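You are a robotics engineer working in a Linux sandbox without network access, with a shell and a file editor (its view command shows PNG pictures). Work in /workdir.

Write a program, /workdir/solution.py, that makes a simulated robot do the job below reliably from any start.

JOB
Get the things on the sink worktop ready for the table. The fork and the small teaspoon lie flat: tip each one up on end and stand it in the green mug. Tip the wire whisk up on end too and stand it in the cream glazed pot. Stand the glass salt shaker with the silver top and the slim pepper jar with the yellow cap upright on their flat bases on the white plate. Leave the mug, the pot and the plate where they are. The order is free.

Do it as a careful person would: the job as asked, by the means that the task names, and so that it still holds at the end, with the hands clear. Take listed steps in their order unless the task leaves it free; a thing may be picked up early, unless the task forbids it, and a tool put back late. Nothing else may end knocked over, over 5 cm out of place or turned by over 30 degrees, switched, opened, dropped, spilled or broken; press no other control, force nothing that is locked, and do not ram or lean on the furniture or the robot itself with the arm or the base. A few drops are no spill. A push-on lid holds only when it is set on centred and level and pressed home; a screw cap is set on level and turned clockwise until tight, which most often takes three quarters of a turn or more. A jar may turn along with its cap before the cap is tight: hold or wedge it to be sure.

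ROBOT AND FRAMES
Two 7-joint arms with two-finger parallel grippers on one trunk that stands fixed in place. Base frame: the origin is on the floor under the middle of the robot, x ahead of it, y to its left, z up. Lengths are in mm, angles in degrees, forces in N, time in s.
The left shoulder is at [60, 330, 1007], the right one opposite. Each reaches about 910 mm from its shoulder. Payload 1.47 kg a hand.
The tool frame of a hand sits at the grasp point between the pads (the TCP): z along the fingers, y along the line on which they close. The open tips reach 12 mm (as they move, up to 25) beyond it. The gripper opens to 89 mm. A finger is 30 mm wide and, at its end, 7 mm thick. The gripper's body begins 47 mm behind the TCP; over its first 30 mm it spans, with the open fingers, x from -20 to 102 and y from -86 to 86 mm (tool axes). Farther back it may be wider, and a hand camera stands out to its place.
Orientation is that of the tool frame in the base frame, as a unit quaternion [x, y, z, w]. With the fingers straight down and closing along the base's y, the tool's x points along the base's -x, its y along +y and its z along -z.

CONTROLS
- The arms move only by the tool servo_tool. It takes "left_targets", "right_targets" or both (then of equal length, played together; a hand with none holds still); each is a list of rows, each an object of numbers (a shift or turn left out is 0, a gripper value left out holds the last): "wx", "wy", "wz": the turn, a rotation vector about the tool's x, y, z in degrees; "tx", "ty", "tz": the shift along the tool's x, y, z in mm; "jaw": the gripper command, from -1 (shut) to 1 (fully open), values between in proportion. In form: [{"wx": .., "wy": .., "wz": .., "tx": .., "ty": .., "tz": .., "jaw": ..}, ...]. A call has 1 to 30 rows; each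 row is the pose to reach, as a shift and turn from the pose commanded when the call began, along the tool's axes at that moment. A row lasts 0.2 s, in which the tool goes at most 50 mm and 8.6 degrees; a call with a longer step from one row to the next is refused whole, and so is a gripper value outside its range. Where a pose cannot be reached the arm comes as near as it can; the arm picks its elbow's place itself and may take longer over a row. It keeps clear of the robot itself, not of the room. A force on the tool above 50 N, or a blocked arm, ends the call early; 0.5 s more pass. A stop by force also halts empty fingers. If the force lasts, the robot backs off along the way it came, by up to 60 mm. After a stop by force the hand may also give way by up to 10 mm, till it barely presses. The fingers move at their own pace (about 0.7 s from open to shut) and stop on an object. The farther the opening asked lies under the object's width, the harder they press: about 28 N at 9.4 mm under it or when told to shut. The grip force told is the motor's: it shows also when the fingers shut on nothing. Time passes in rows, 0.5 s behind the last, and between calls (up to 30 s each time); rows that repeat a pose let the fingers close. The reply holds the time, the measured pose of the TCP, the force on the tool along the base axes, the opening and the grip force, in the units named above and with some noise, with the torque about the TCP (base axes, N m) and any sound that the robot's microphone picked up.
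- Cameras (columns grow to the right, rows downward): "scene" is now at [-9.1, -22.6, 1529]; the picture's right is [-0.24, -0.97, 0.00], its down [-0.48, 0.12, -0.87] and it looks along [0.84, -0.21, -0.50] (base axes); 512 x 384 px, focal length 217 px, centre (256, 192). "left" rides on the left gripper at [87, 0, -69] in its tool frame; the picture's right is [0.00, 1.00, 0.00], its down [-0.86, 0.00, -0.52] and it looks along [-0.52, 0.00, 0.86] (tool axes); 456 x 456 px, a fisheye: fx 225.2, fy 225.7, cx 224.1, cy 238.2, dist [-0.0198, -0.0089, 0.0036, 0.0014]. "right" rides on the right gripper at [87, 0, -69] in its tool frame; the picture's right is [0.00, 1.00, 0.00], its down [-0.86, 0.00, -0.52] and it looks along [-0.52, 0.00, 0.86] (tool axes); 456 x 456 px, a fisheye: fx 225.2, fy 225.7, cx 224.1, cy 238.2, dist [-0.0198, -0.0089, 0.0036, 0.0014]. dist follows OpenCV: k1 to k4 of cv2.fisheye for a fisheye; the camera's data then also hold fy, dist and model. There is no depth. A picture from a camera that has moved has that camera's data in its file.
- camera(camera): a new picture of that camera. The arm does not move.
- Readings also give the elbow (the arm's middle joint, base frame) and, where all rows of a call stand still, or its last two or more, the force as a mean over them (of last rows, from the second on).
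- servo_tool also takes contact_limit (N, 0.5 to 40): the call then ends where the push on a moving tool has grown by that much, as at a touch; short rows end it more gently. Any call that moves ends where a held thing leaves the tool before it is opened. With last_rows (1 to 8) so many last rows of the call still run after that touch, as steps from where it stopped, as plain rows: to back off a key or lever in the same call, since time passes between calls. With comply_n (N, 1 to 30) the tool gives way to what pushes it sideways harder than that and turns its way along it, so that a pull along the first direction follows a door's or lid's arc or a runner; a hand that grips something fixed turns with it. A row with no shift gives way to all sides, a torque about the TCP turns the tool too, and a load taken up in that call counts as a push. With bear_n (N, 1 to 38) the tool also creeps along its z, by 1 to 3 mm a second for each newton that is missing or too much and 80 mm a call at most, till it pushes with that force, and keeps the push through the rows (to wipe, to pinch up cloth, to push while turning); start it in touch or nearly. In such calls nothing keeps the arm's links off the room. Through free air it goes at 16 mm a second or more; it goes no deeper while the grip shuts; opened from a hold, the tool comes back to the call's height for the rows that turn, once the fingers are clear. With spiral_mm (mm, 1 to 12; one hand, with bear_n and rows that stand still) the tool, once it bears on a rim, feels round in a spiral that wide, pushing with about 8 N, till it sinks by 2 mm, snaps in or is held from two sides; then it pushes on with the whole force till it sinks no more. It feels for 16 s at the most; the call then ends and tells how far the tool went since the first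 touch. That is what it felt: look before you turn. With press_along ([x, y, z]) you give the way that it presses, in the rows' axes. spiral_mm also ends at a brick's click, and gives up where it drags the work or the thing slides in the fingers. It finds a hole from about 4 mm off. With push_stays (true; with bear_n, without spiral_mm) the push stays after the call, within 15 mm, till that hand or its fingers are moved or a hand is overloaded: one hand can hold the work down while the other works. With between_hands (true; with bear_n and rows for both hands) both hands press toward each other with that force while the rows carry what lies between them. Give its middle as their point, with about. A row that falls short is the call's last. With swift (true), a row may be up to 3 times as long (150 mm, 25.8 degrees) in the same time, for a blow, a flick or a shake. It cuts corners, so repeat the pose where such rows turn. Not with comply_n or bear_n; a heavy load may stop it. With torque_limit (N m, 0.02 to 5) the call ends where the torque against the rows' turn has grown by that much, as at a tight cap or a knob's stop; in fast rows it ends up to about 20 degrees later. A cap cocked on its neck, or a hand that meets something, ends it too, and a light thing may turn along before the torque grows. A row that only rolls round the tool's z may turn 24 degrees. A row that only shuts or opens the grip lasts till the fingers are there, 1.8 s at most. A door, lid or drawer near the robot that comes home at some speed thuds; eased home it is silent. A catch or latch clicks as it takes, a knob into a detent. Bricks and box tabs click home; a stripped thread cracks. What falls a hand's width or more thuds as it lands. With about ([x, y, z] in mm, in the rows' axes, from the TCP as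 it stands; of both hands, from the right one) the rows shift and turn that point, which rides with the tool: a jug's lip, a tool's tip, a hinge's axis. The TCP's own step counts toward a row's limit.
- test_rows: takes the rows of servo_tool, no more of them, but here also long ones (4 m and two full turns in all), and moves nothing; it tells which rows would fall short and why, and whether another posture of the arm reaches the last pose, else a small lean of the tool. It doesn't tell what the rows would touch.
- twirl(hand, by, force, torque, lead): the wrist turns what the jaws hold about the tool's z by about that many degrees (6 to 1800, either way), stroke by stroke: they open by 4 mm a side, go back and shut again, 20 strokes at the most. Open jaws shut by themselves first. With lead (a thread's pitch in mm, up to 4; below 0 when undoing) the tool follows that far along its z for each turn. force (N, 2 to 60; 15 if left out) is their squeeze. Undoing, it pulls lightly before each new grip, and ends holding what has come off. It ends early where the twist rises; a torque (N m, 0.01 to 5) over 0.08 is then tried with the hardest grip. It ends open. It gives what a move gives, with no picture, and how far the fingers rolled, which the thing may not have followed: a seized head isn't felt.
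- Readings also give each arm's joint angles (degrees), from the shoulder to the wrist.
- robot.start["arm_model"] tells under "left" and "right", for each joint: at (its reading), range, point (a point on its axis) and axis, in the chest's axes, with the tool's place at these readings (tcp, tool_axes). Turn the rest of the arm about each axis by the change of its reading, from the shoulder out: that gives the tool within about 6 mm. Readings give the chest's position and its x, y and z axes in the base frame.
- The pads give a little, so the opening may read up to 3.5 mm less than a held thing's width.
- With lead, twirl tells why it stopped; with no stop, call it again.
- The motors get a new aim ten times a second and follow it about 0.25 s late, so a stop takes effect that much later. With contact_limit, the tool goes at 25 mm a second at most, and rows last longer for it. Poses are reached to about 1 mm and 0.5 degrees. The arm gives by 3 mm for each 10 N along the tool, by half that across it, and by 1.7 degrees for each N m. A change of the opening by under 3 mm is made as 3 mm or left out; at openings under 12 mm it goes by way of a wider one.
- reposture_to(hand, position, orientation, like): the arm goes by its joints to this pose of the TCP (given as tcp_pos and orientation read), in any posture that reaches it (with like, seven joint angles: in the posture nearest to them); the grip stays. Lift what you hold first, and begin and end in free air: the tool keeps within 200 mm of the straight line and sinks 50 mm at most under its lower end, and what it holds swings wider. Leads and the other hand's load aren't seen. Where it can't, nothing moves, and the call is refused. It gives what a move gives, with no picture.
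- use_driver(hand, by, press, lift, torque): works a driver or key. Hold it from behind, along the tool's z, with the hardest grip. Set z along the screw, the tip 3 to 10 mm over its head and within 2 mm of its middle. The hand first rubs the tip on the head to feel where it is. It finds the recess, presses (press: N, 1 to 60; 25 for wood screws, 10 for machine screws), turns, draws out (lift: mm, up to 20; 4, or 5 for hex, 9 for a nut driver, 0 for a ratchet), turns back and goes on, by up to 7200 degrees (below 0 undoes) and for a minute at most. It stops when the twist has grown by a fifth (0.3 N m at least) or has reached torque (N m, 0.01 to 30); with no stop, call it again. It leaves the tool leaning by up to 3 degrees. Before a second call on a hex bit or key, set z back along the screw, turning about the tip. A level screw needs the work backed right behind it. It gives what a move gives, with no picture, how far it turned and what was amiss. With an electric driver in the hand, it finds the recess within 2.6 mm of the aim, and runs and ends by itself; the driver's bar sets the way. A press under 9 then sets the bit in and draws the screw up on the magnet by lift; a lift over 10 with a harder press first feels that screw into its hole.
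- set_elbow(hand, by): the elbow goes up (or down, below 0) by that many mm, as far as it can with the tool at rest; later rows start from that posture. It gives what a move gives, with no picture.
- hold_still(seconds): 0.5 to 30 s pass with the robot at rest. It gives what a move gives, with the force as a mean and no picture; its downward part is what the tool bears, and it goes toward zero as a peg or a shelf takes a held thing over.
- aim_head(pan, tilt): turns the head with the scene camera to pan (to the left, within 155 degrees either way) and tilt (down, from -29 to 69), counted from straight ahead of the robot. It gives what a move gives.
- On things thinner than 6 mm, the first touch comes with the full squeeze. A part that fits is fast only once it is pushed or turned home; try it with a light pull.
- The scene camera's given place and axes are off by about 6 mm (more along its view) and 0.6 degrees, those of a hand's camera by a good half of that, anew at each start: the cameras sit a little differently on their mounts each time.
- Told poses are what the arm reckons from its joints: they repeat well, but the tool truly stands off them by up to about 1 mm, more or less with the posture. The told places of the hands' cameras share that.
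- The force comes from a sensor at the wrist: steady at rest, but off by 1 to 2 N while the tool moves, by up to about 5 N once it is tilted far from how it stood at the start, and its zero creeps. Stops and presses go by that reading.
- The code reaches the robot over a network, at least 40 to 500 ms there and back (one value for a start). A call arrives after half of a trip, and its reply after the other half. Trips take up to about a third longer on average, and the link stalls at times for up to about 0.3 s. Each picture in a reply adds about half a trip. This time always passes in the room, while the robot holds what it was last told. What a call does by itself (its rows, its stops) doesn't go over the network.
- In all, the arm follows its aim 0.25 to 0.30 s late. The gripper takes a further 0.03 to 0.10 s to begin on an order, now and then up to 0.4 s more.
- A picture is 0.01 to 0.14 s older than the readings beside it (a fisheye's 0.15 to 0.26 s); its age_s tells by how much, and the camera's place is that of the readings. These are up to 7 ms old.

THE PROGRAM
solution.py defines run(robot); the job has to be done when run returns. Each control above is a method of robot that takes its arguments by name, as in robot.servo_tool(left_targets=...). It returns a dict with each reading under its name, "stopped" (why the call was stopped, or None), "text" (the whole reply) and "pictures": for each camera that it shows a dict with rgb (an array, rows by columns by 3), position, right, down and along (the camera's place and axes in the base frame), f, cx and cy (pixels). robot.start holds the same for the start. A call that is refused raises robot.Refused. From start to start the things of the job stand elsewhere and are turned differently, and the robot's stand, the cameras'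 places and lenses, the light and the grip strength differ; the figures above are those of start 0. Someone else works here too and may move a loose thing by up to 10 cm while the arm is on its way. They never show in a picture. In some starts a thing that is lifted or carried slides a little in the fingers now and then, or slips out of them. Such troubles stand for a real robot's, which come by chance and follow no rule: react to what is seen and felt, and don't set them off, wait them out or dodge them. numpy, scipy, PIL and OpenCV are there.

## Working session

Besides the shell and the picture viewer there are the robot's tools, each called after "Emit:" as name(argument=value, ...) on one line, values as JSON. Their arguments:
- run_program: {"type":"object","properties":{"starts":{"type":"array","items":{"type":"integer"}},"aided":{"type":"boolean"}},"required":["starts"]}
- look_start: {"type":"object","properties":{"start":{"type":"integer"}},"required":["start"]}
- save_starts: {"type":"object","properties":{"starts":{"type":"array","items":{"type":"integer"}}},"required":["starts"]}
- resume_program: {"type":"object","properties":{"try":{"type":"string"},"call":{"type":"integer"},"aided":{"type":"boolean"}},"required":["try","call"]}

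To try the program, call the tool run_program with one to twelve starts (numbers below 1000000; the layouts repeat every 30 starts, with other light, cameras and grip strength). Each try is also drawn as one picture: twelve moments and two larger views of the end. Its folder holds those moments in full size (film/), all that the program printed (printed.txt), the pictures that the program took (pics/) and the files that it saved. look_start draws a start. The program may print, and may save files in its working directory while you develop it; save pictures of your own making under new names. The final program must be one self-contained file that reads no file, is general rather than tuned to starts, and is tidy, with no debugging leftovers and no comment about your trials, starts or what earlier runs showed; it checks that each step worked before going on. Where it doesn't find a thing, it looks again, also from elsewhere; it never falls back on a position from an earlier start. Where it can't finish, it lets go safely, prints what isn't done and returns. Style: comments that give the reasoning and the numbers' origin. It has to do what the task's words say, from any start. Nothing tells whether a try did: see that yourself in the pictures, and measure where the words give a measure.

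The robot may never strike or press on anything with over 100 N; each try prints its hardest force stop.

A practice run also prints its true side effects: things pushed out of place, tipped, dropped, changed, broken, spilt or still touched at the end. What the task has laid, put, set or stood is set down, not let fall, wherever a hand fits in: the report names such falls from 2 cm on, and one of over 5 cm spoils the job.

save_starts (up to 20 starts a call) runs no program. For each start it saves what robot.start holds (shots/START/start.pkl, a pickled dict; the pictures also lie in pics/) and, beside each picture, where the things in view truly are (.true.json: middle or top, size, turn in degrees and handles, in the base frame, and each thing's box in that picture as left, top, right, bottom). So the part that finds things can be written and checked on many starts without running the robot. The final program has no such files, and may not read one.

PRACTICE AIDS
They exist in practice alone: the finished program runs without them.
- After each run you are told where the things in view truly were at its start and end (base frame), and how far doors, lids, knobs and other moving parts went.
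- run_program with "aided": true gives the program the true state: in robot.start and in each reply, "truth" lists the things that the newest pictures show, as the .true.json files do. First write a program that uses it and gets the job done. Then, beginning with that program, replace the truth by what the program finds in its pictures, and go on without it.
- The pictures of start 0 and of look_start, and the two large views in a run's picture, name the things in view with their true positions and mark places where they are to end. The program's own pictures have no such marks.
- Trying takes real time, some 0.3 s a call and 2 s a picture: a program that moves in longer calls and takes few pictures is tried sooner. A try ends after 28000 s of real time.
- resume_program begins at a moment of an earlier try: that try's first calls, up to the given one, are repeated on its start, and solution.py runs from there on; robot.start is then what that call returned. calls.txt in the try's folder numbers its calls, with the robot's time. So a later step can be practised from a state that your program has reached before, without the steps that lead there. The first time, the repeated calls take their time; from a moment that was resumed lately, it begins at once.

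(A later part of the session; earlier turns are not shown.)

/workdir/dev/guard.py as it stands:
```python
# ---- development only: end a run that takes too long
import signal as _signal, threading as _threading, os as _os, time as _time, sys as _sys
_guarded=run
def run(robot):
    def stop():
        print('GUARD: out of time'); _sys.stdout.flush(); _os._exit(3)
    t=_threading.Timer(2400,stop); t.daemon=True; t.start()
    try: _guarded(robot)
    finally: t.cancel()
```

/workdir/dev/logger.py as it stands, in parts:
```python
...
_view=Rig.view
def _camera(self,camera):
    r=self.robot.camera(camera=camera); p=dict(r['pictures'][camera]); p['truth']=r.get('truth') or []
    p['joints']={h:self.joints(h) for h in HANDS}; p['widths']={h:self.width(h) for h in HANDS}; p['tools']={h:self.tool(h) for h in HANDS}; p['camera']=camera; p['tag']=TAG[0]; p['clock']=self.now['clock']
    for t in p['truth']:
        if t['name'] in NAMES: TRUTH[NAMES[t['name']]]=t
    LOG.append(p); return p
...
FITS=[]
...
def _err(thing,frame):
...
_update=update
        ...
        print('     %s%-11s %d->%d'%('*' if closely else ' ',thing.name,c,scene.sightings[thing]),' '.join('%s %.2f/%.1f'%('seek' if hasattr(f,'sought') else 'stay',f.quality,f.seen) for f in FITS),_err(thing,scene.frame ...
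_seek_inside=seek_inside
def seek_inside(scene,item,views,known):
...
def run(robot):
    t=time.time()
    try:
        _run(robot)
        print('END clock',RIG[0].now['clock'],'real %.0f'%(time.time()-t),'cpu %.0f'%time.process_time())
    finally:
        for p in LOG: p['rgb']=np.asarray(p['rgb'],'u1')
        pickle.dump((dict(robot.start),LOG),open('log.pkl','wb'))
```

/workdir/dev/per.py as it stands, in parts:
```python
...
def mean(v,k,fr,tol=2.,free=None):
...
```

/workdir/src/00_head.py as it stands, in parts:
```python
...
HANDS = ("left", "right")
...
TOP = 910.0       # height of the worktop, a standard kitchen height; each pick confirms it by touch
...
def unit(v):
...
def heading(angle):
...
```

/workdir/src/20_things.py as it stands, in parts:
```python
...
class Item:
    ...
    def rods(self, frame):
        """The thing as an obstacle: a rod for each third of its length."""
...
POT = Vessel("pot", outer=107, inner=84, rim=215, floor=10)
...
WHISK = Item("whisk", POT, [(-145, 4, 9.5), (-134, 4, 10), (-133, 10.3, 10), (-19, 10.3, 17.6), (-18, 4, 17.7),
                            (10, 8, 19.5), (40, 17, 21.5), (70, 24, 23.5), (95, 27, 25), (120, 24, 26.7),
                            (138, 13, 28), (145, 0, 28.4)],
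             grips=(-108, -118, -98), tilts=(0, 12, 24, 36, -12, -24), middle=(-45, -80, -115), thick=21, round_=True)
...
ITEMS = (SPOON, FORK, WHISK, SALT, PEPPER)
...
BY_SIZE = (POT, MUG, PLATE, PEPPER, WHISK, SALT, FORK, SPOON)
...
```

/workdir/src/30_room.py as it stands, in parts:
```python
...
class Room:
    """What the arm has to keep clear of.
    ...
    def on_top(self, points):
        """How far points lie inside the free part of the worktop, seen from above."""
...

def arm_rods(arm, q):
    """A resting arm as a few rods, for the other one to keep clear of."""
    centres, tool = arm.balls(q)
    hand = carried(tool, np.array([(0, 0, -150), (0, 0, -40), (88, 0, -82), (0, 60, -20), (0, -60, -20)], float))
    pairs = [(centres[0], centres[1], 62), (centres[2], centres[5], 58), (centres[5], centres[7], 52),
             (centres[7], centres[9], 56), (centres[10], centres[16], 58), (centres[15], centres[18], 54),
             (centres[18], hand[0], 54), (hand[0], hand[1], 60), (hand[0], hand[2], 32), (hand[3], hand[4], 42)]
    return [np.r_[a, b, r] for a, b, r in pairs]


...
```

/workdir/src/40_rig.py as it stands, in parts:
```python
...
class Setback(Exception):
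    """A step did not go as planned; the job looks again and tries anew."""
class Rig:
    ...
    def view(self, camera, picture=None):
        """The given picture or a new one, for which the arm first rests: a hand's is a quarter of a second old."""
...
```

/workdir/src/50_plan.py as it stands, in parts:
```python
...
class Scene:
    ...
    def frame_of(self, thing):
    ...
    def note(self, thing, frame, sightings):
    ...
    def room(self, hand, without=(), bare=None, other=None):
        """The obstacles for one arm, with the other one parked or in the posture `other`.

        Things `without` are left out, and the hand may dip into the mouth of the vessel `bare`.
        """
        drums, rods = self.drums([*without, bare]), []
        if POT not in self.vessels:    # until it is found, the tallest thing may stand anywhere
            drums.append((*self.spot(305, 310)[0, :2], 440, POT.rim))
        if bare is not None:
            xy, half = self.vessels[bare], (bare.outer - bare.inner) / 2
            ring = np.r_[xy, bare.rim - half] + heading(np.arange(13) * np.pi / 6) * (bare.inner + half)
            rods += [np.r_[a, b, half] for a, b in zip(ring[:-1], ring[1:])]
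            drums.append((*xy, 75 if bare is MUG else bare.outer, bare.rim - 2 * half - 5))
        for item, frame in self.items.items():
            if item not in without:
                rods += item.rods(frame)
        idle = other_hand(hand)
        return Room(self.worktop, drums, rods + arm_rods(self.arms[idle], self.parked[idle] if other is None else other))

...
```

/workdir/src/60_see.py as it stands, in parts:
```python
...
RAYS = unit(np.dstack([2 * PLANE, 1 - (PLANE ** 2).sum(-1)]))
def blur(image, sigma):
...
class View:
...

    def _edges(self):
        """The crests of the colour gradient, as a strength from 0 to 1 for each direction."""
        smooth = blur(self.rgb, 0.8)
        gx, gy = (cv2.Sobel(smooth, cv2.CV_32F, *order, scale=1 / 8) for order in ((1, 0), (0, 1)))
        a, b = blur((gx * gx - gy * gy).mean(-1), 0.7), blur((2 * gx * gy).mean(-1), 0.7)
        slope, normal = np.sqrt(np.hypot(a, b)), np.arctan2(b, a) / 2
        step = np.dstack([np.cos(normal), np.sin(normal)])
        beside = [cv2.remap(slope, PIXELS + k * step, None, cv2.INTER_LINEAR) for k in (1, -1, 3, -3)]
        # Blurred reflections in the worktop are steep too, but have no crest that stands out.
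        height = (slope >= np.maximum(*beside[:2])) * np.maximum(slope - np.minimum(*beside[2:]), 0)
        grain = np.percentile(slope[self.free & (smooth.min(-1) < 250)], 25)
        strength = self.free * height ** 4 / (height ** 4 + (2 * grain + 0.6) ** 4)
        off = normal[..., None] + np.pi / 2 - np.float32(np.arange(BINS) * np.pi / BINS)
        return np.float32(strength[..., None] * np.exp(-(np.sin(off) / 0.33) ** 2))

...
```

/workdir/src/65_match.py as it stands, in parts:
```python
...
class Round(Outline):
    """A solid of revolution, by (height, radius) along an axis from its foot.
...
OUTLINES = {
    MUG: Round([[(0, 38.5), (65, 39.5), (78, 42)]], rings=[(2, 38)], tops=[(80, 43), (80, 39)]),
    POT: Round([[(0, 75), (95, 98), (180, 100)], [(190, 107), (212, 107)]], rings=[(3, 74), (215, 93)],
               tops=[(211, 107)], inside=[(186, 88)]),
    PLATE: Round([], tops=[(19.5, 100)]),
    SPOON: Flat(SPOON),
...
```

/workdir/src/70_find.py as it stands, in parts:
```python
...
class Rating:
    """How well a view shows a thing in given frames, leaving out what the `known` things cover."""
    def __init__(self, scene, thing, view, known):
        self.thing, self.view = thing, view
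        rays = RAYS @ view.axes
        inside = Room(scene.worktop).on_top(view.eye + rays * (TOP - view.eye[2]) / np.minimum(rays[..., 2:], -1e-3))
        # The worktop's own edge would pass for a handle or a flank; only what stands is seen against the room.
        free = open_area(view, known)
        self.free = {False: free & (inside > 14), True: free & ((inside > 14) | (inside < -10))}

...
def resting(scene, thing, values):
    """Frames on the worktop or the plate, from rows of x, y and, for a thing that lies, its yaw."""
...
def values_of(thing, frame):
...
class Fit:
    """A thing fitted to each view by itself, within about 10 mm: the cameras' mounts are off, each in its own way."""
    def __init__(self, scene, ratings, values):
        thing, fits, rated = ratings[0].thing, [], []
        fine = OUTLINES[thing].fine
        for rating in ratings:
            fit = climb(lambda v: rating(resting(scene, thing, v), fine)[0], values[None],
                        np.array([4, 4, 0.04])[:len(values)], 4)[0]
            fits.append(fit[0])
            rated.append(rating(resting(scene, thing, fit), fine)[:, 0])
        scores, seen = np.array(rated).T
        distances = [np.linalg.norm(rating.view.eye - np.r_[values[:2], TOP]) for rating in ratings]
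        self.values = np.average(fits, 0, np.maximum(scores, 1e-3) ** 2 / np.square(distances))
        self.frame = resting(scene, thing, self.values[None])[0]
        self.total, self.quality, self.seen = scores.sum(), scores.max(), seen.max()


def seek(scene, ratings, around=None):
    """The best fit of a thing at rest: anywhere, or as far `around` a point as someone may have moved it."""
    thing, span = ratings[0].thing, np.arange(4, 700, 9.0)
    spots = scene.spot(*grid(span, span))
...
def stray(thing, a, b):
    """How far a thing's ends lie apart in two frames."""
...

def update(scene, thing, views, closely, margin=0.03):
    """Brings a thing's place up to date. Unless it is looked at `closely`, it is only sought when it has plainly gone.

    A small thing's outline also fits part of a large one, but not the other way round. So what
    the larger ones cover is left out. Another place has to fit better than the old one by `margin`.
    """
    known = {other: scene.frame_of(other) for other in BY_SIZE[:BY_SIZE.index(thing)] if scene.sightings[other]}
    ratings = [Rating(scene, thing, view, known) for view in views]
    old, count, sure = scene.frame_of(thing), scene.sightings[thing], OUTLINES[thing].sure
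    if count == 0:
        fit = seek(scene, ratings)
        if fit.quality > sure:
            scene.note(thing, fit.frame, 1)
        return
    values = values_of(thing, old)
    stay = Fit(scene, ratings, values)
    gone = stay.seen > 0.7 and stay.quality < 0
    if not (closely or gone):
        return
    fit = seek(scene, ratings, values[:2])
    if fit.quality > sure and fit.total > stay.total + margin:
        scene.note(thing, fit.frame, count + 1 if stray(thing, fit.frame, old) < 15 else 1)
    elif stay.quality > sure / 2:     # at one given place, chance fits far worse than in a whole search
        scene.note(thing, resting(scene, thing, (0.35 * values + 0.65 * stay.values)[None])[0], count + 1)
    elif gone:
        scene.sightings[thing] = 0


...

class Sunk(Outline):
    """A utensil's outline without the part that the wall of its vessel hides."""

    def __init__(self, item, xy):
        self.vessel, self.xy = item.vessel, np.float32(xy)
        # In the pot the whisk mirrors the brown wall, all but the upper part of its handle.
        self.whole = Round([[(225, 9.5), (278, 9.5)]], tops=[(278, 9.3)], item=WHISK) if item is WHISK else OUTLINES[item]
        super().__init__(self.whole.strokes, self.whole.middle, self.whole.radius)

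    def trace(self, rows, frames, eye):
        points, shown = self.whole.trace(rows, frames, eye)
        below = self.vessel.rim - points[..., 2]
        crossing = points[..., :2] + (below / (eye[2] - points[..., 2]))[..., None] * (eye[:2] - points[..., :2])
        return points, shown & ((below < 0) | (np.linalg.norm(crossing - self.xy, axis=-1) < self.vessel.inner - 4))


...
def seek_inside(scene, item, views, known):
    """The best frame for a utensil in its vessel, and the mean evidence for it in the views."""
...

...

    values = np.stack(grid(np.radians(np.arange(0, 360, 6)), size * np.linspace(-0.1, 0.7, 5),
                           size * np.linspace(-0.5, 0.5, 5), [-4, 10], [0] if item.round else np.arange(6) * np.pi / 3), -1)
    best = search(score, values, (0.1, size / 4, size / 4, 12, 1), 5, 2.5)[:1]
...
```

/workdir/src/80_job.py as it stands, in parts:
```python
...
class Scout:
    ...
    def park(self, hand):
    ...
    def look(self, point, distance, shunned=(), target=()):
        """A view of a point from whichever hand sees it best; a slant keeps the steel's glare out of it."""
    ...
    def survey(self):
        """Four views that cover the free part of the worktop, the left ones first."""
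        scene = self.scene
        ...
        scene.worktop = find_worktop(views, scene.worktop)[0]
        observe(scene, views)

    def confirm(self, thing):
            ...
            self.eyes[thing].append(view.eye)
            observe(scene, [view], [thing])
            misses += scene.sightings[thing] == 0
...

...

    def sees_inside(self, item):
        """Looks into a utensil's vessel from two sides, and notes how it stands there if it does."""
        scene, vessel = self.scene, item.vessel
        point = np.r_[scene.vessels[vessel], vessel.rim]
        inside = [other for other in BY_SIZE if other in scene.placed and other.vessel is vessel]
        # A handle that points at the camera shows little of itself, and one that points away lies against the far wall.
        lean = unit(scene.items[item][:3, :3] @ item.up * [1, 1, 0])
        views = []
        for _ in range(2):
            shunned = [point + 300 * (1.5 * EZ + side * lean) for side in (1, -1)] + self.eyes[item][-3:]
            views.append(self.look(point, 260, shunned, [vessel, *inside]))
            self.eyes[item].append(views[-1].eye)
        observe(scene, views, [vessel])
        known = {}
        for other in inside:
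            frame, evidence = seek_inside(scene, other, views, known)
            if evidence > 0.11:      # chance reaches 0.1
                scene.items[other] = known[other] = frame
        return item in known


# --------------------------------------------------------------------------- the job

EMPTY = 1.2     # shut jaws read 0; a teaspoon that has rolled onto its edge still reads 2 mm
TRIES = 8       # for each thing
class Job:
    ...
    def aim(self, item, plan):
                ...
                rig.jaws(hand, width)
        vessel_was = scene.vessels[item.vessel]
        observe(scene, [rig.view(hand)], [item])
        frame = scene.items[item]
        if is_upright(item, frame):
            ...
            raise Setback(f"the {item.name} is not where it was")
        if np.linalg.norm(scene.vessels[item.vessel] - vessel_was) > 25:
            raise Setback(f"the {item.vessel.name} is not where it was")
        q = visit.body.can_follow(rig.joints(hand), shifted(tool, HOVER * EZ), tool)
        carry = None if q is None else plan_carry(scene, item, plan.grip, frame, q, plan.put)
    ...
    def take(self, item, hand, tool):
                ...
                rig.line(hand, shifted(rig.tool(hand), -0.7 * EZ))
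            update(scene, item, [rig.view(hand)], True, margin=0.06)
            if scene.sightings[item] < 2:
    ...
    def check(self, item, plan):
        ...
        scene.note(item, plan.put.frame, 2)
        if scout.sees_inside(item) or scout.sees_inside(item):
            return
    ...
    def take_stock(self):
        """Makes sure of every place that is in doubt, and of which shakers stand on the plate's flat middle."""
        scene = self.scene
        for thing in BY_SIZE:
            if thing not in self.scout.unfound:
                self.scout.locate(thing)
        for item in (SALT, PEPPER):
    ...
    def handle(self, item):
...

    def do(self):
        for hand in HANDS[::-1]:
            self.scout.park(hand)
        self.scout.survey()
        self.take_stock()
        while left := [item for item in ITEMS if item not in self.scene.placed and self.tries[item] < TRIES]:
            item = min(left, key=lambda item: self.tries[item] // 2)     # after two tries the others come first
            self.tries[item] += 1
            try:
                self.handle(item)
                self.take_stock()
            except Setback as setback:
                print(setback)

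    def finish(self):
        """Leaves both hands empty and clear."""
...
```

```bash
cd /workdir; python3 - <<'EOF'
def sub(path, a, b, count=1):
    s=open(path).read()
    assert a in s, (path, a)
    open(path,'w').write(s.replace(a,b,count))
def between(path,a,b,new):
    s=open(path).read(); i=s.index(a); j=s.index(b,i) if b else len(s)
    open(path,'w').write(s[:i]+new+s[j:])
F='src/70_find.py'
between(F,'def update(','class Sunk(','''def rate(scene, thing, views):
    """A small thing's outline also fits part of a large one, but not the other way round; so those are left out."""
    known = {other: scene.frame_of(other) for other in BY_SIZE[:BY_SIZE.index(thing)] if scene.sightings[other]}
    return [Rating(scene, thing, view, known) for view in views]


def update(scene, thing, views, margin=0.03):
    """Brings a thing's place up to date; another place has to fit better than the believed one by `margin`."""
    ratings = rate(scene, thing, views)
    old, count, sure = scene.frame_of(thing), scene.sightings[thing], OUTLINES[thing].sure
    if count == 0:
        fit = seek(scene, ratings)
        if fit.quality > sure:
            scene.note(thing, fit.frame, 1)
        return
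    values = values_of(thing, old)
    stay, fit = Fit(scene, ratings, values), seek(scene, ratings, values[:2])
    if fit.quality > sure and fit.total > stay.total + margin:
        scene.note(thing, fit.frame, count + 1 if stray(thing, fit.frame, old) < 15 else 1)
    elif stay.quality > sure / 2:     # at one given place, chance fits far worse than in a whole search
        scene.note(thing, resting(scene, thing, (values + stay.values)[None] / 2)[0], count + 1)
    elif stay.is_bare():
        scene.sightings[thing] = 0


def observe(scene, view, wanted):
    """Updates the wanted thing. Others that should be in plain sight but are not become doubtful."""
    for thing in BY_SIZE:
        if thing is wanted:
            update(scene, thing, [view])
        elif scene.sightings[thing] > 1 and (thing not in scene.placed or thing.stands):
            frame = scene.frame_of(thing)
            to = frame[:3, 3] - view.eye
            # From farther off or flatter, the mount's error shifts a thing by more than a fit makes up for.
            if np.linalg.norm(to) < 400 and unit(to)[2] < -0.65:
                if Fit(scene, rate(scene, thing, [view]), values_of(thing, frame)).is_bare():
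                    scene.sightings[thing] = 1


def pot_is_filled(xy, view):
    """The empty pot is an even brown inside. The whisk mirrors that, but here and there also the greenish rim."""
    mouth = view.free
    for height, radius in ((POT.rim, 81), (TOP + 186, 77)):     # 11 mm inside both ends of the rim's inner face
        mouth = mouth & (np.linalg.norm(view.at_height(height)[..., :2] - xy, axis=-1) < radius)
    red, green, _ = (blur(view.rgb, 1.0) + 8)[mouth].T
    # The wall's own green share varies by up to 0.07; the whisk raises it further in 1 to 15 % of the mouth.
    return mouth.sum() > 2000 and np.mean(green / red > np.median(green / red) + 0.085) > 0.003


''')
sub(F,'''        self.total, self.quality, self.seen = scores.sum(), scores.max(), seen.max()
''','''        self.total, self.quality, self.seen = scores.sum(), scores.max(), seen.max()

    def is_bare(self):
        """Most of the outline's place is in sight, and nothing shows there."""
        return self.seen > 0.7 and self.quality < 0
''')
sub(F,'''        rays = RAYS @ view.axes
        inside = Room(scene.worktop).on_top(view.eye + rays * (TOP - view.eye[2]) / np.minimum(rays[..., 2:], -1e-3))
''','''        inside = Room(scene.worktop).on_top(view.at_height(TOP))
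''')
sub(F,'''        self.vessel, self.xy = item.vessel, np.float32(xy)
        # In the pot the whisk mirrors the brown wall, all but the upper part of its handle.
        self.whole = Round([[(225, 9.5), (278, 9.5)]], tops=[(278, 9.3)], item=WHISK) if item is WHISK else OUTLINES[item]
''','''        self.vessel, self.xy, self.whole = item.vessel, np.float32(xy), OUTLINES[item]
''')
sub(F,"[0] if item.round else np.arange(6) * np.pi / 3","np.arange(6) * np.pi / 3")
sub(F,'''    """A utensil's outline without the part that the wall of its vessel hides."""''','''    """The outline of a piece of cutlery without the part that the mug's wall hides."""''')
sub('src/60_see.py','''    def _edges(self):''','''    def at_height(self, z):
        """Where each pixel's ray comes down to a height; rays that do not go down end far away."""
        rays = RAYS @ self.axes
        return self.eye + rays * (z - self.eye[2]) / np.minimum(rays[..., 2:], -1e-3)

    def _edges(self):''')
P='src/50_plan.py'
sub(P,'''            ring = np.r_[xy, bare.rim - half] + heading(np.arange(13) * np.pi / 6) * (bare.inner + half)
            rods += [np.r_[a, b, half] for a, b in zip(ring[:-1], ring[1:])]
''','''            rods += ring(np.r_[xy, bare.rim - half], bare.inner + half, half)
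''')
sub(P,'''            if item not in without:
                rods += item.rods(frame)
''','''            if item is WHISK and item in self.placed:     # it rolls along the rim, so its handle may be anywhere on it
                rods += ring(np.r_[self.vessels[POT], POT.rim + 40], 100, 35)
            elif item not in without:
                rods += item.rods(frame)
''')
sub('src/30_room.py','''def arm_rods(arm, q):''','''def ring(middle, radius, thickness):
    """A level ring as twelve rods."""
    corners = middle + heading(np.arange(13) * np.pi / 6) * radius
    return [np.r_[a, b, thickness] for a, b in zip(corners[:-1], corners[1:])]


def arm_rods(arm, q):''')
J='src/80_job.py'
sub(J,'''        observe(scene, views)
''','''        for thing in BY_SIZE:
            update(scene, thing, views)
''')
sub(J,"observe(scene, [view], [thing])","observe(scene, view, thing)",2)
between(J,'    def sees_inside(','''

# --------------------------------------------------------------------------- the job''','''    def sees_inside(self, item):
        """Looks into a utensil's vessel from two sides, and from two more if that does not show it there."""
        scene, vessel = self.scene, item.vessel
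        inside = [other for other in BY_SIZE if other in scene.placed and other.vessel is vessel]
        views = []
        for _ in range(2):
            for _ in range(2):
                point = np.r_[scene.vessels[vessel], vessel.rim]
                views.append(self.look(point, 260, [view.eye for view in views[-2:]], [vessel, *inside]))
            update(scene, vessel, views[-2:])
            if vessel is POT:
                if all(pot_is_filled(scene.vessels[POT], view) for view in views[-2:]):
                    return True
                continue
            known = {}
            for other in inside:
                frame, evidence = seek_inside(scene, other, views[-2:], known)
                if evidence > 0.11:      # chance reaches 0.1
                    scene.items[other] = known[other] = frame
            if item in known:
                return True
        return False
''')
sub(J,"        if scout.sees_inside(item) or scout.sees_inside(item):","        if scout.sees_inside(item):")
sub(J,'''        vessel_was = scene.vessels[item.vessel]
        observe(scene, [rig.view(hand)], [item])
''','''        observe(scene, rig.view(hand), item)
''')
sub(J,'''        if np.linalg.norm(scene.vessels[item.vessel] - vessel_was) > 25:
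            raise Setback(f"the {item.vessel.name} is not where it was")
''','')
sub(J,"update(scene, item, [rig.view(hand)], True, margin=0.06)","update(scene, item, [rig.view(hand)], margin=0.06)")
between(J,'    def do(self):','    def finish(','''    def do(self):
        for hand in HANDS[::-1]:
            self.scout.park(hand)
        self.scout.survey()
        self.take_stock()
        while left := [item for item in ITEMS if item not in self.scene.placed and self.tries[item] < TRIES]:
            item = min(left, key=lambda item: self.tries[item] // 2)     # after two tries the others come first
            self.tries[item] += 1
            for step in (lambda: self.handle(item), self.take_stock):
                try:
                    step()
                except Setback as setback:
                    print(setback)

''')
L='dev/logger.py'
between(L,'def update(scene','_seek_inside=','''def update(scene,thing,views,margin=0.03):
    del FITS[:]; c=scene.sightings[thing]; _update(scene,thing,views,margin)
    print('     *%-11s %d->%d'%(thing.name,c,scene.sightings[thing]),' '.join('%s %.2f/%.1f'%('seek' if hasattr(f,'sought') else 'stay',f.quality,f.seen) for f in FITS),_err(thing,scene.frame_of(thing)))
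_observe=observe
def observe(scene,view,wanted):
    was=dict(scene.sightings); _observe(scene,view,wanted)
    for k in BY_SIZE:
        if k is not wanted and scene.sightings[k]<was[k]: print('      DOUBT',k.name,_err(k,scene.frame_of(k)))
_pot=pot_is_filled
def pot_is_filled(xy,view):
    r=_pot(xy,view); t=TRUTH.get(WHISK); print('      filled',r,t and (t['centre']-np.r_[xy,TOP]).round()); return r
''')
s=open(L).read()
s=s.replace("def _camera(self,camera):","""_stdout=sys.stdout; _file=open('full.txt','w')
class _Tee:
    def write(self,s): _file.write(s); _file.flush()
    def flush(self): pass
sys.stdout=_Tee()
def _camera(self,camera):""").replace("""        pickle.dump((dict""","""        sys.stdout=_stdout
        print(''.join(l[:110].rstrip()+'\\n' for l in open('full.txt') if l[0] not in ' =' or 'STOP' in l)[-900:])
        pickle.dump((dict""")
open(L,'w').write(s)
EOF
sed -i 's/Timer(2400/Timer(4500/' dev/guard.py
cd dev; python3 build.py 99 truthscene.py logger.py; (python3 t_plan.py $(seq 0 2 29) &  python3 t_plan.py $(seq 1 2 29); wait)
```

```text
0 te r c1.3 n21 2s | fo r c1.2 n19 4s | wh r c2.7 n28 2s | sa r c1.9 n10 2s | pe r c1.0 n11 2s
1 te l c2.6 n29 2s | fo l c1.8 n17 2s | wh r c3.0 n37 5s | sa r c1.7 n12 3s | pe r c1.0 n7 2s
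2 te r c2.6 n31 3s | fo l c1.2 n17 3s | wh r c2.1 n25 2s | sa r c1.0 n12 3s | pe r c0.6 n6 2s
3 te l c1.1 n17 2s | fo r c1.6 n26 4s | wh l c2.6 n29 2s | sa r c1.0 n9 2s | pe r c1.2 n10 1s
5 te l c2.0 n32 2s | fo l c1.8 n20 2s | wh r c2.4 n25 2s | sa r c1.2 n14 3s | pe r c0.6 n7 3s
4 te l c1.9 n27 2s | fo l c1.5 n21 3s | wh r c2.4 n29 2s | sa r c0.9 n11 4s | pe r c0.8 n10 2s
7 te r c1.7 n25 2s | fo l c1.8 n27 3s | wh r c2.4 n26 2s | sa r c1.1 n11 3s | pe r c0.8 n10 2s
6 te r c1.2 n17 2s | fo r c1.3 n19 5s | wh l c2.9 n30 2s | sa l c1.4 n15 2s | pe r c1.0 n9 1s
9 te l c2.0 n16 1s | fo l c1.6 n19 2s | wh r c2.7 n28 2s | sa r c0.8 n10 3s | pe r c0.7 n10 2s
8 te l c1.7 n19 2s | fo l c1.6 n21 2s | wh r c2.9 n36 3s | sa r c0.8 n9 3s | pe r c0.6 n7 3s
11 te l c2.0 n22 2s | fo l c1.8 n23 2s | wh r c2.7 n27 2s | sa r c1.0 n15 3s | pe r c0.8 n11 2s
10 te l c2.3 n23 2s | fo l c2.8 n23 2s | wh r c2.7 n27 2s | sa r c0.9 n11 3s | pe r c0.9 n11 2s
13 te l c2.1 n18 1s | fo l c1.7 n18 2s | wh l RELAY c0.3 n12 3s | wh r c3.2 n28 2s | sa r c1.0 n14 3s | pe r c0.8 n12 2s
12 te l c1.7 n23 1s | fo l c1.8 n20 2s | wh r c2.4 n29 2s | sa r c0.9 n15 3s | pe r c0.9 n10 2s
15 te l c2.1 n25 2s | fo l c1.7 n28 4s | wh r c2.1 n27 3s | sa r c1.1 n12 3s | pe r c0.9 n8 2s
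14 te l c1.2 n17 2s | fo r c1.3 n17 3s | wh r c2.5 n29 2s | sa r c1.0 n13 3s | pe r c0.6 n7 3s
17 te l c2.3 n19 1s | fo l c2.1 n25 3s | wh l RELAY c0.3 n12 4s | wh r c2.6 n29 2s | sa r c1.0 n13 3s | pe r c0.8 n11 2s
16 te r c1.5 n19 2s | fo l c1.4 n20 3s | wh r RELAY c0.1 n5 3s | wh r c2.3 n27 2s | sa r c1.2 n9 3s | pe r c0.8 n10 2s
19 te l c2.9 n30 1s | fo l c1.9 n18 2s | wh r c2.6 n28 2s | sa r c1.0 n17 3s | pe r c0.7 n9 2s
18 te l c4.4 n31 2s | fo l c1.7 n22 3s | wh r c2.3 n26 2s | sa r c1.1 n12 3s | pe r c1.0 n11 3s
21 te l c1.7 n17 2s | fo l c1.7 n19 2s | wh r c2.6 n26 2s | sa r c0.8 n9 3s | pe r c1.1 n11 2s
20 te l c2.1 n17 1s | fo l c1.8 n19 2s | wh l RELAY c0.2 n7 3s | wh r c2.8 n26 2s | sa r c0.9 n14 3s | pe r c1.3 n11 2s
23 te r c1.9 n25 2s | fo l c2.2 n21 2s | wh r c2.4 n25 2s | sa r c0.9 n11 4s | pe r c0.6 n7 2s
22 te l c1.8 n23 1s | fo l c2.0 n21 2s | wh r c2.0 n26 2s | sa r c1.3 n18 3s | pe r c0.7 n6 2s
25 te l c2.4 n28 2s | fo l c2.0 n25 2s | wh r c2.4 n30 2s | sa r c1.8 n10 3s | pe r c0.7 n7 2s
24 te l c1.7 n25 1s | fo l c1.1 n16 3s | wh r c2.2 n28 2s | sa r c0.9 n11 3s | pe r c0.8 n9 2s
27 te l c2.6 n26 2s | fo l c1.7 n21 2s | wh l RELAY c0.1 n4 3s | wh r c2.7 n29 2s | sa r c1.5 n10 2s | pe r c1.2 n9 2s
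26 te l RELAY c0.4 n8 2s | te l c1.6 n16 1s | fo l c1.5 n25 2s | wh r c2.4 n29 1s | sa r c1.1 n12 2s | pe r c0.9 n8 2s
28 te l c1.6 n21 1s | fo l c2.0 n24 2s | wh r c2.2 n28 2s | sa r c1.3 n10 1s | pe r c1.0 n6 2s
29 te l c1.1 n17 1s | fo l c1.0 n20 4s | wh r c2.1 n25 2s | sa r c0.9 n10 3s | pe r c0.9 n8 2s
```

Emit:
run_program(starts=[300,301,302,303,304,305,306,307,308,309,310,311], aided=true)

```text
start 300: the program ran to its end; ended at 386 s after 230 calls; force stops 0; side effects: none; picture: runs/020_start300/film.png
truly, at the start (base frame, mm): teaspoon middle [509.0, -269.0, 917.0], turned 91.0 degrees; enamel mug middle [542.0, 30.0, 950.0], turned -36.0 degrees; fork middle [565.0, -233.0, 921.0], turned -90.0 degrees; whisk middle [640.0, -270.0, 937.0], turned -92.0 degrees; glazed plant pot middle [826.0, 59.0, 1017.0], turned -86.0 degrees; spice jar middle [646.0, -461.0, 960.0], turned -17.0 degrees; side plate top [883.0, -356.0, 916.0], turned -16.0 degrees; salt shaker middle [767.0, -192.0, 954.0], turned -20.0 degrees
truly, at the end (base frame, mm): teaspoon middle [552.0, 13.0, 979.0], turned 130.0 degrees; enamel mug middle [543.0, 31.0, 950.0], turned -37.0 degrees; fork middle [562.0, 49.0, 986.0], turned -160.0 degrees; whisk middle [756.0, 12.0, 1038.0], turned 4.0 degrees; glazed plant pot middle [779.0, 19.0, 1017.0], turned -87.0 degrees; spice jar middle [861.0, -335.0, 966.0], turned 7.0 degrees; side plate top [883.0, -356.0, 916.0], turned -16.0 degrees; salt shaker middle [906.0, -376.0, 960.0], turned -60.0 degrees
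truly, parts that move: sink unit cupboard door turns from 0 (shut) to 94 (open) degrees: 0 at the start, 0 to 0 on the way, 0 at the end; tap spout turns from 0 (shut) to 60 (open) degrees: 0 at the start, 0 to 0 on the way, 0 at the end
END clock 386.1 real 511 cpu 57

start 301: the program ran to its end; ended at 505 s after 283 calls; force stops 0; side effects: none; picture: runs/020_start301/film.png
truly, at the start (base frame, mm): teaspoon middle [589.0, 163.0, 917.0], turned -3.0 degrees; enamel mug middle [894.0, 94.0, 950.0], turned 10.0 degrees; fork middle [603.0, 85.0, 921.0], turned -180.0 degrees; whisk middle [466.0, -2.0, 936.0], turned 11.0 degrees; glazed plant pot middle [893.0, -120.0, 1017.0], turned 90.0 degrees; spice jar middle [492.0, -270.0, 960.0], turned 177.0 degrees; side plate top [652.0, -226.0, 916.0], turned 16.0 degrees; salt shaker middle [413.0, -224.0, 954.0], turned -131.0 degrees; lid middle [492.0, -270.0, 1004.0], turned 177.0 degrees
truly, at the end (base frame, mm): enamel mug middle [895.0, 94.0, 950.0], turned 9.0 degrees; fork middle [912.0, 80.0, 988.0], turned 152.0 degrees; whisk middle [866.0, -119.0, 1034.0], turned -8.0 degrees; glazed plant pot middle [893.0, -120.0, 1017.0], turned 90.0 degrees; spice jar middle [621.0, -226.0, 966.0], turned -174.0 degrees; side plate top [652.0, -226.0, 916.0], turned 16.0 degrees; salt shaker middle [684.0, -227.0, 960.0], turned -121.0 degrees
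truly, parts that move: sink unit cupboard door turns from 0 (shut) to 94 (open) degrees: 0 at the start, 0 to 0 on the way, 0 at the end
the arm cannot carry the whisk from this posture
END clock 504.7 real 647 cpu 76

start 302: the program ran to its end; ended at 602 s after 323 calls; force stops 0; side effects: none; picture: runs/020_start302/film.png
truly, at the start (base frame, mm): teaspoon middle [535.0, 145.0, 917.0], turned -7.0 degrees; enamel mug middle [774.0, 71.0, 950.0], turned 163.0 degrees; fork middle [496.0, 85.0, 921.0], turned -180.0 degrees; whisk middle [496.0, 20.0, 937.0], turned 180.0 degrees; glazed plant pot middle [810.0, -184.0, 1017.0], turned 78.0 degrees; spice jar middle [380.0, -250.0, 960.0], turned -78.0 degrees; side plate top [542.0, -258.0, 916.0], turned 102.0 degrees; salt shaker middle [414.0, -59.0, 954.0], turned -70.0 degrees; lid middle [380.0, -250.0, 1004.0], turned -78.0 degrees
truly, at the end (base frame, mm): teaspoon middle [816.0, 64.0, 974.0], turned 153.0 degrees; enamel mug middle [774.0, 70.0, 950.0], turned 163.0 degrees; fork middle [807.0, 37.0, 989.0], turned 137.0 degrees; whisk middle [784.0, -183.0, 1038.0], turned 19.0 degrees; glazed plant pot middle [810.0, -184.0, 1017.0], turned 78.0 degrees; spice jar middle [524.0, -236.0, 966.0], turned -67.0 degrees; side plate top [542.0, -258.0, 916.0], turned 102.0 degrees; salt shaker middle [564.0, -279.0, 960.0], turned -90.0 degrees
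truly, parts that move: sink unit cupboard door turns from 0 (shut) to 94 (open) degrees: 0 at the start, 0 to 0 on the way, 0 at the end
the teaspoon is not where it was
  STOP stopped in row 8 (right hand): the held thing left the tool; the commanded pose is now the measured one
the whisk slipped out
END clock 601.4 real 775 cpu 79

start 303: the program ran to its end; ended at 469 s after 241 calls; force stops 0; side effects: none; picture: runs/020_start303/film.png
truly, at the start (base frame, mm): teaspoon middle [477.0, -5.0, 917.0], turned 95.0 degrees; enamel mug middle [514.0, 255.0, 950.0], turned 44.0 degrees; fork middle [535.0, -110.0, 921.0], turned -90.0 degrees; whisk middle [600.0, -110.0, 937.0], turned -90.0 degrees; glazed plant pot middle [807.0, 236.0, 1017.0], turned 115.0 degrees; spice jar middle [827.0, -261.0, 960.0], turned -62.0 degrees; side plate top [817.0, -59.0, 916.0], turned -170.0 degrees; salt shaker middle [734.0, -259.0, 954.0], turned 67.0 degrees
truly, at the end (base frame, mm): teaspoon middle [498.0, 221.0, 969.0], turned 124.0 degrees; enamel mug middle [513.0, 251.0, 950.0], turned 43.0 degrees; fork middle [522.0, 269.0, 988.0], turned -115.0 degrees; whisk middle [824.0, 255.0, 1036.0], turned -121.0 degrees; glazed plant pot middle [807.0, 236.0, 1017.0], turned 115.0 degrees; spice jar middle [796.0, -40.0, 966.0], turned -57.0 degrees; side plate top [817.0, -59.0, 916.0], turned -170.0 degrees; salt shaker middle [831.0, -81.0, 960.0], turned 88.0 degrees
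truly, parts that move: tap spout turns from 0 (shut) to 60 (open) degrees: 0 at the start, 0 to 0 on the way, 0 at the end; tap lever turns from 0 (shut) to 40 (open) degrees: -0 at the start, -0 to -0 on the way, -0 at the end; sink unit cupboard door turns from 0 (shut) to 94 (open) degrees: 0 at the start, 0 to 0 on the way, 0 at the end
END clock 469.1 real 582 cpu 63

start 304: the program ran to its end; ended at 431 s after 266 calls; force stops 0; side effects: none; picture: runs/020_start304/film.png
truly, at the start (base frame, mm): teaspoon middle [384.0, 77.0, 917.0], turned -83.0 degrees; enamel mug middle [837.0, 76.0, 950.0], turned 159.0 degrees; fork middle [515.0, 94.0, 921.0], turned -76.0 degrees; whisk middle [540.0, -78.0, 937.0], turned 180.0 degrees; glazed plant pot middle [872.0, -239.0, 1017.0], turned -24.0 degrees; spice jar middle [378.0, -373.0, 960.0], turned 97.0 degrees; side plate top [590.0, -299.0, 916.0], turned 84.0 degrees; salt shaker middle [386.0, -217.0, 954.0], turned -49.0 degrees; lid middle [378.0, -373.0, 1004.0], turned 97.0 degrees
truly, at the end (base frame, mm): teaspoon middle [883.0, 73.0, 976.0], turned 179.0 degrees; enamel mug middle [837.0, 76.0, 950.0], turned 159.0 degrees; fork middle [876.0, 49.0, 988.0], turned 143.0 degrees; whisk middle [843.0, -239.0, 1038.0], turned 28.0 degrees; glazed plant pot middle [872.0, -239.0, 1017.0], turned -24.0 degrees; spice jar middle [569.0, -277.0, 966.0], turned 115.0 degrees; side plate top [590.0, -299.0, 916.0], turned 84.0 degrees; salt shaker middle [611.0, -323.0, 960.0], turned -14.0 degrees
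truly, parts that move: sink unit cupboard door turns from 0 (shut) to 94 (open) degrees: 0 at the start, 0 to 0 on the way, 0 at the end; tap lever turns from 0 (shut) to 40 (open) degrees: -0 at the start, -0 to -0 on the way, -0 at the end; tap spout turns from 0 (shut) to 60 (open) degrees: 0 at the start, 0 to 0 on the way, 0 at the end
  STOP stopped in row 15 (left hand): the held thing left the tool; the commanded pose is now the measured one
the fork slipped out
END clock 430.5 real 587 cpu 68

start 305: the program ran to its end; ended at 429 s after 224 calls; force stops 0; side effects: none; picture: runs/020_start305/film.png
truly, at the start (base frame, mm): teaspoon middle [556.0, 143.0, 917.0], turned -23.0 degrees; enamel mug middle [859.0, 60.0, 950.0], turned -160.0 degrees; fork middle [540.0, 21.0, 921.0], turned -180.0 degrees; whisk middle [540.0, -44.0, 937.0], turned 180.0 degrees; glazed plant pot middle [853.0, -165.0, 1017.0], turned 107.0 degrees; spice jar middle [424.0, -113.0, 960.0], turned 179.0 degrees; side plate top [570.0, -202.0, 916.0], turned -5.0 degrees; salt shaker middle [387.0, 37.0, 954.0], turned 10.0 degrees; lid middle [424.0, -113.0, 1004.0], turned 179.0 degrees
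truly, at the end (base frame, mm): teaspoon middle [872.0, 36.0, 974.0], turned 122.0 degrees; enamel mug middle [860.0, 60.0, 950.0], turned -160.0 degrees; fork middle [903.0, 50.0, 987.0], turned 146.0 degrees; whisk middle [829.0, -169.0, 1041.0], turned -25.0 degrees; glazed plant pot middle [853.0, -165.0, 1017.0], turned 107.0 degrees; spice jar middle [547.0, -181.0, 966.0], turned 169.0 degrees; side plate top [570.0, -202.0, 916.0], turned -5.0 degrees; salt shaker middle [601.0, -205.0, 960.0], turned -38.0 degrees
truly, parts that move: sink unit cupboard door turns from 0 (shut) to 94 (open) degrees: 0 at the start, 0 to 0 on the way, 0 at the end
END clock 429.2 real 540 cpu 54

start 306: the program ran to its end; ended at 399 s after 227 calls; force stops 0; side effects: none; picture: runs/020_start306/film.png
truly, at the start (base frame, mm): teaspoon middle [510.0, -52.0, 917.0], turned -90.0 degrees; enamel mug middle [553.0, 223.0, 950.0], turned -58.0 degrees; fork middle [565.0, -52.0, 921.0], turned -90.0 degrees; whisk middle [630.0, -52.0, 937.0], turned -90.0 degrees; glazed plant pot middle [912.0, 240.0, 1017.0], turned -10.0 degrees; spice jar middle [844.0, -146.0, 960.0], turned 48.0 degrees; side plate top [820.0, -2.0, 916.0], turned -180.0 degrees; salt shaker middle [544.0, -197.0, 954.0], turned 155.0 degrees
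truly, at the end (base frame, mm): teaspoon middle [541.0, 257.0, 970.0], turned -132.0 degrees; enamel mug middle [553.0, 223.0, 950.0], turned -58.0 degrees; fork middle [573.0, 253.0, 988.0], turned -140.0 degrees; whisk middle [886.0, 232.0, 1034.0], turned 17.0 degrees; glazed plant pot middle [912.0, 240.0, 1017.0], turned -10.0 degrees; spice jar middle [791.0, -3.0, 966.0], turned 62.0 degrees; salt shaker middle [848.0, 1.0, 960.0], turned -156.0 degrees
truly, parts that move: tap spout turns from 0 (shut) to 60 (open) degrees: 0 at the start, 0 to 0 on the way, 0 at the end; tap lever turns from 0 (shut) to 40 (open) degrees: -0 at the start, -0 to -0 on the way, -0 at the end; sink unit cupboard door turns from 0 (shut) to 94 (open) degrees: 0 at the start, 0 to 0 on the way, 0 at the end
END clock 398.6 real 518 cpu 51

start 307: the program ran to its end; ended at 452 s after 234 calls; force stops 1, the hardest at 56 N; side effects: none; picture: runs/020_start307/film.png
truly, at the start (base frame, mm): teaspoon middle [415.0, 152.0, 917.0], turned -31.0 degrees; enamel mug middle [810.0, 104.0, 950.0], turned 131.0 degrees; fork middle [446.0, 50.0, 921.0], turned 11.0 degrees; whisk middle [540.0, -47.0, 937.0], turned 180.0 degrees; glazed plant pot middle [861.0, -185.0, 1017.0], turned -35.0 degrees; spice jar middle [435.0, -405.0, 960.0], turned -79.0 degrees; side plate top [590.0, -237.0, 916.0], turned 90.0 degrees; salt shaker middle [386.0, -157.0, 954.0], turned -40.0 degrees; lid middle [435.0, -405.0, 1004.0], turned -79.0 degrees
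truly, at the end (base frame, mm): teaspoon middle [819.0, 115.0, 970.0], turned -134.0 degrees; enamel mug middle [810.0, 104.0, 950.0], turned 131.0 degrees; fork middle [789.0, 79.0, 988.0], turned 9.0 degrees; whisk middle [867.0, -237.0, 1039.0], turned 91.0 degrees; glazed plant pot middle [862.0, -215.0, 1017.0], turned -19.0 degrees; spice jar middle [561.0, -236.0, 966.0], turned -44.0 degrees; side plate top [590.0, -237.0, 916.0], turned 90.0 degrees; salt shaker middle [621.0, -239.0, 960.0], turned -20.0 degrees
no clear way for the right arm
no clear way for the right arm
no clear way for the right arm
  STOP stopped (right hand): the force on the tool passed its limit at 56 N (the readings are from after the s
stopped (right hand): the force on the tool passed its limit at 56 N (the readings are from after the stop); t
no view is to be had
END clock 451.8 real 589 cpu 77

start 308: the program ran to its end; ended at 937 s after 532 calls; force stops 0; side effects: none; picture: runs/020_start308/film.png
truly, at the start (base frame, mm): teaspoon middle [540.0, 171.0, 917.0], turned -180.0 degrees; enamel mug middle [771.0, 106.0, 950.0], turned 164.0 degrees; fork middle [540.0, 116.0, 921.0], turned -180.0 degrees; whisk middle [488.0, 45.0, 937.0], turned -5.0 degrees; glazed plant pot middle [836.0, -180.0, 1017.0], turned -100.0 degrees; spice jar middle [426.0, -113.0, 960.0], turned -55.0 degrees; side plate top [590.0, -139.0, 916.0], turned 90.0 degrees; salt shaker middle [421.0, -203.0, 954.0], turned 40.0 degrees; lid middle [426.0, -113.0, 1004.0], turned -55.0 degrees
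truly, at the end (base frame, mm): teaspoon middle [540.0, 171.0, 917.0], turned -180.0 degrees; enamel mug middle [771.0, 106.0, 950.0], turned 164.0 degrees; fork middle [815.0, 88.0, 987.0], turned 154.0 degrees; whisk middle [816.0, -177.0, 1042.0], turned -35.0 degrees; glazed plant pot middle [836.0, -180.0, 1017.0], turned -100.0 degrees; spice jar middle [556.0, -141.0, 966.0], turned -62.0 degrees; salt shaker middle [623.0, -143.0, 960.0], turned 50.0 degrees
truly, parts that move: sink unit cupboard door turns from 0 (shut) to 94 (open) degrees: 0 at the start, 0 to 0 on the way, 0 at the end
no view is to be had
the teaspoon is not where it was
the fork is not where it was
the teaspoon is not to be seen
no view is to be had
Not done: the teaspoon does not stand in the mug.
END clock 937.0 real 1103 cpu 139

start 309: the program ran to its end; ended at 447 s after 260 calls; force stops 0; side effects: none; picture: runs/020_start309/film.png
truly, at the start (base frame, mm): teaspoon middle [645.0, 145.0, 917.0], turned -171.0 degrees; enamel mug middle [809.0, 122.0, 950.0], turned -25.0 degrees; fork middle [572.0, 85.0, 921.0], turned -180.0 degrees; whisk middle [572.0, 20.0, 937.0], turned -180.0 degrees; glazed plant pot middle [868.0, -159.0, 1017.0], turned 82.0 degrees; spice jar middle [385.0, -261.0, 960.0], turned 105.0 degrees; side plate top [605.0, -160.0, 916.0], turned 81.0 degrees; salt shaker middle [419.0, -95.0, 954.0], turned -120.0 degrees; lid middle [385.0, -261.0, 1004.0], turned 105.0 degrees
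truly, at the end (base frame, mm): teaspoon middle [827.0, 118.0, 978.0], turned 164.0 degrees; enamel mug middle [808.0, 121.0, 950.0], turned -24.0 degrees; fork middle [803.0, 96.0, 986.0], turned 103.0 degrees; whisk middle [848.0, -163.0, 1043.0], turned -21.0 degrees; glazed plant pot middle [868.0, -159.0, 1017.0], turned 82.0 degrees; spice jar middle [575.0, -159.0, 966.0], turned 135.0 degrees; side plate top [605.0, -160.0, 916.0], turned 81.0 degrees; salt shaker middle [634.0, -158.0, 960.0], turned -160.0 degrees
truly, parts that move: sink unit cupboard door turns from 0 (shut) to 94 (open) degrees: 0 at the start, 0 to 0 on the way, 0 at the end
END clock 446.7 real 603 cpu 69

start 310: the program ran to its end; ended at 616 s after 340 calls; force stops 0; side effects: none; picture: runs/020_start310/film.png
truly, at the start (base frame, mm): teaspoon middle [562.0, 134.0, 917.0], turned 76.0 degrees; enamel mug middle [879.0, 136.0, 950.0], turned -135.0 degrees; fork middle [707.0, 105.0, 921.0], turned -76.0 degrees; whisk middle [540.0, -117.0, 937.0], turned -180.0 degrees; glazed plant pot middle [899.0, -260.0, 1017.0], turned -81.0 degrees; spice jar middle [389.0, -409.0, 960.0], turned -118.0 degrees; side plate top [590.0, -307.0, 916.0], turned 90.0 degrees; salt shaker middle [400.0, -216.0, 954.0], turned 107.0 degrees; lid middle [389.0, -409.0, 1004.0], turned -118.0 degrees
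truly, at the end (base frame, mm): teaspoon middle [896.0, 132.0, 968.0], turned 125.0 degrees; enamel mug middle [877.0, 138.0, 950.0], turned -135.0 degrees; fork middle [853.0, 144.0, 986.0], turned 16.0 degrees; glazed plant pot middle [899.0, -260.0, 1017.0], turned -81.0 degrees; spice jar middle [570.0, -292.0, 966.0], turned -108.0 degrees; side plate top [590.0, -307.0, 916.0], turned 90.0 degrees; salt shaker middle [615.0, -330.0, 960.0], turned 112.0 degrees
truly, parts that move: sink unit cupboard door turns from 0 (shut) to 94 (open) degrees: 0 at the start, 0 to 0 on the way, 0 at the end; tap spout turns from 0 (shut) to 60 (open) degrees: 0 at the start, 0 to 0 on the way, 0 at the end
the fork is not to be made out in the mug, but it lies nowhere else on the worktop
END clock 615.9 real 784 cpu 97

start 311: the program ran to its end; ended at 384 s after 231 calls; force stops 1, the hardest at 50 N; side effects: none; picture: runs/020_start311/film.png
truly, at the start (base frame, mm): teaspoon middle [601.0, 140.0, 917.0], turned -86.0 degrees; enamel mug middle [887.0, 66.0, 950.0], turned -168.0 degrees; fork middle [540.0, 35.0, 921.0], turned -180.0 degrees; whisk middle [540.0, -30.0, 937.0], turned -180.0 degrees; glazed plant pot middle [858.0, -158.0, 1017.0], turned -111.0 degrees; spice jar middle [398.0, -392.0, 960.0], turned -55.0 degrees; side plate top [560.0, -204.0, 916.0], turned 73.0 degrees; salt shaker middle [400.0, 93.0, 954.0], turned 12.0 degrees; lid middle [398.0, -392.0, 1004.0], turned -55.0 degrees
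truly, at the end (base frame, mm): teaspoon middle [925.0, 88.0, 975.0], turned 177.0 degrees; enamel mug middle [887.0, 66.0, 950.0], turned -168.0 degrees; fork middle [926.0, 46.0, 987.0], turned 144.0 degrees; whisk middle [893.0, -173.0, 1042.0], turned 78.0 degrees; glazed plant pot middle [903.0, -157.0, 1017.0], turned -100.0 degrees; spice jar middle [531.0, -204.0, 966.0], turned -14.0 degrees; side plate top [560.0, -204.0, 916.0], turned 73.0 degrees; salt shaker middle [590.0, -204.0, 960.0], turned -41.0 degrees
truly, parts that move: sink unit cupboard door turns from 0 (shut) to 94 (open) degrees: 0 at the start, 0 to 0 on the way, 0 at the end
  STOP stopped (right hand): the force on the tool passed its limit at 50 N (the readings are from after the s
stopped (right hand): the force on the tool passed its limit at 50 N (the readings are from after the stop); t
END clock 383.7 real 521 cpu 55
```

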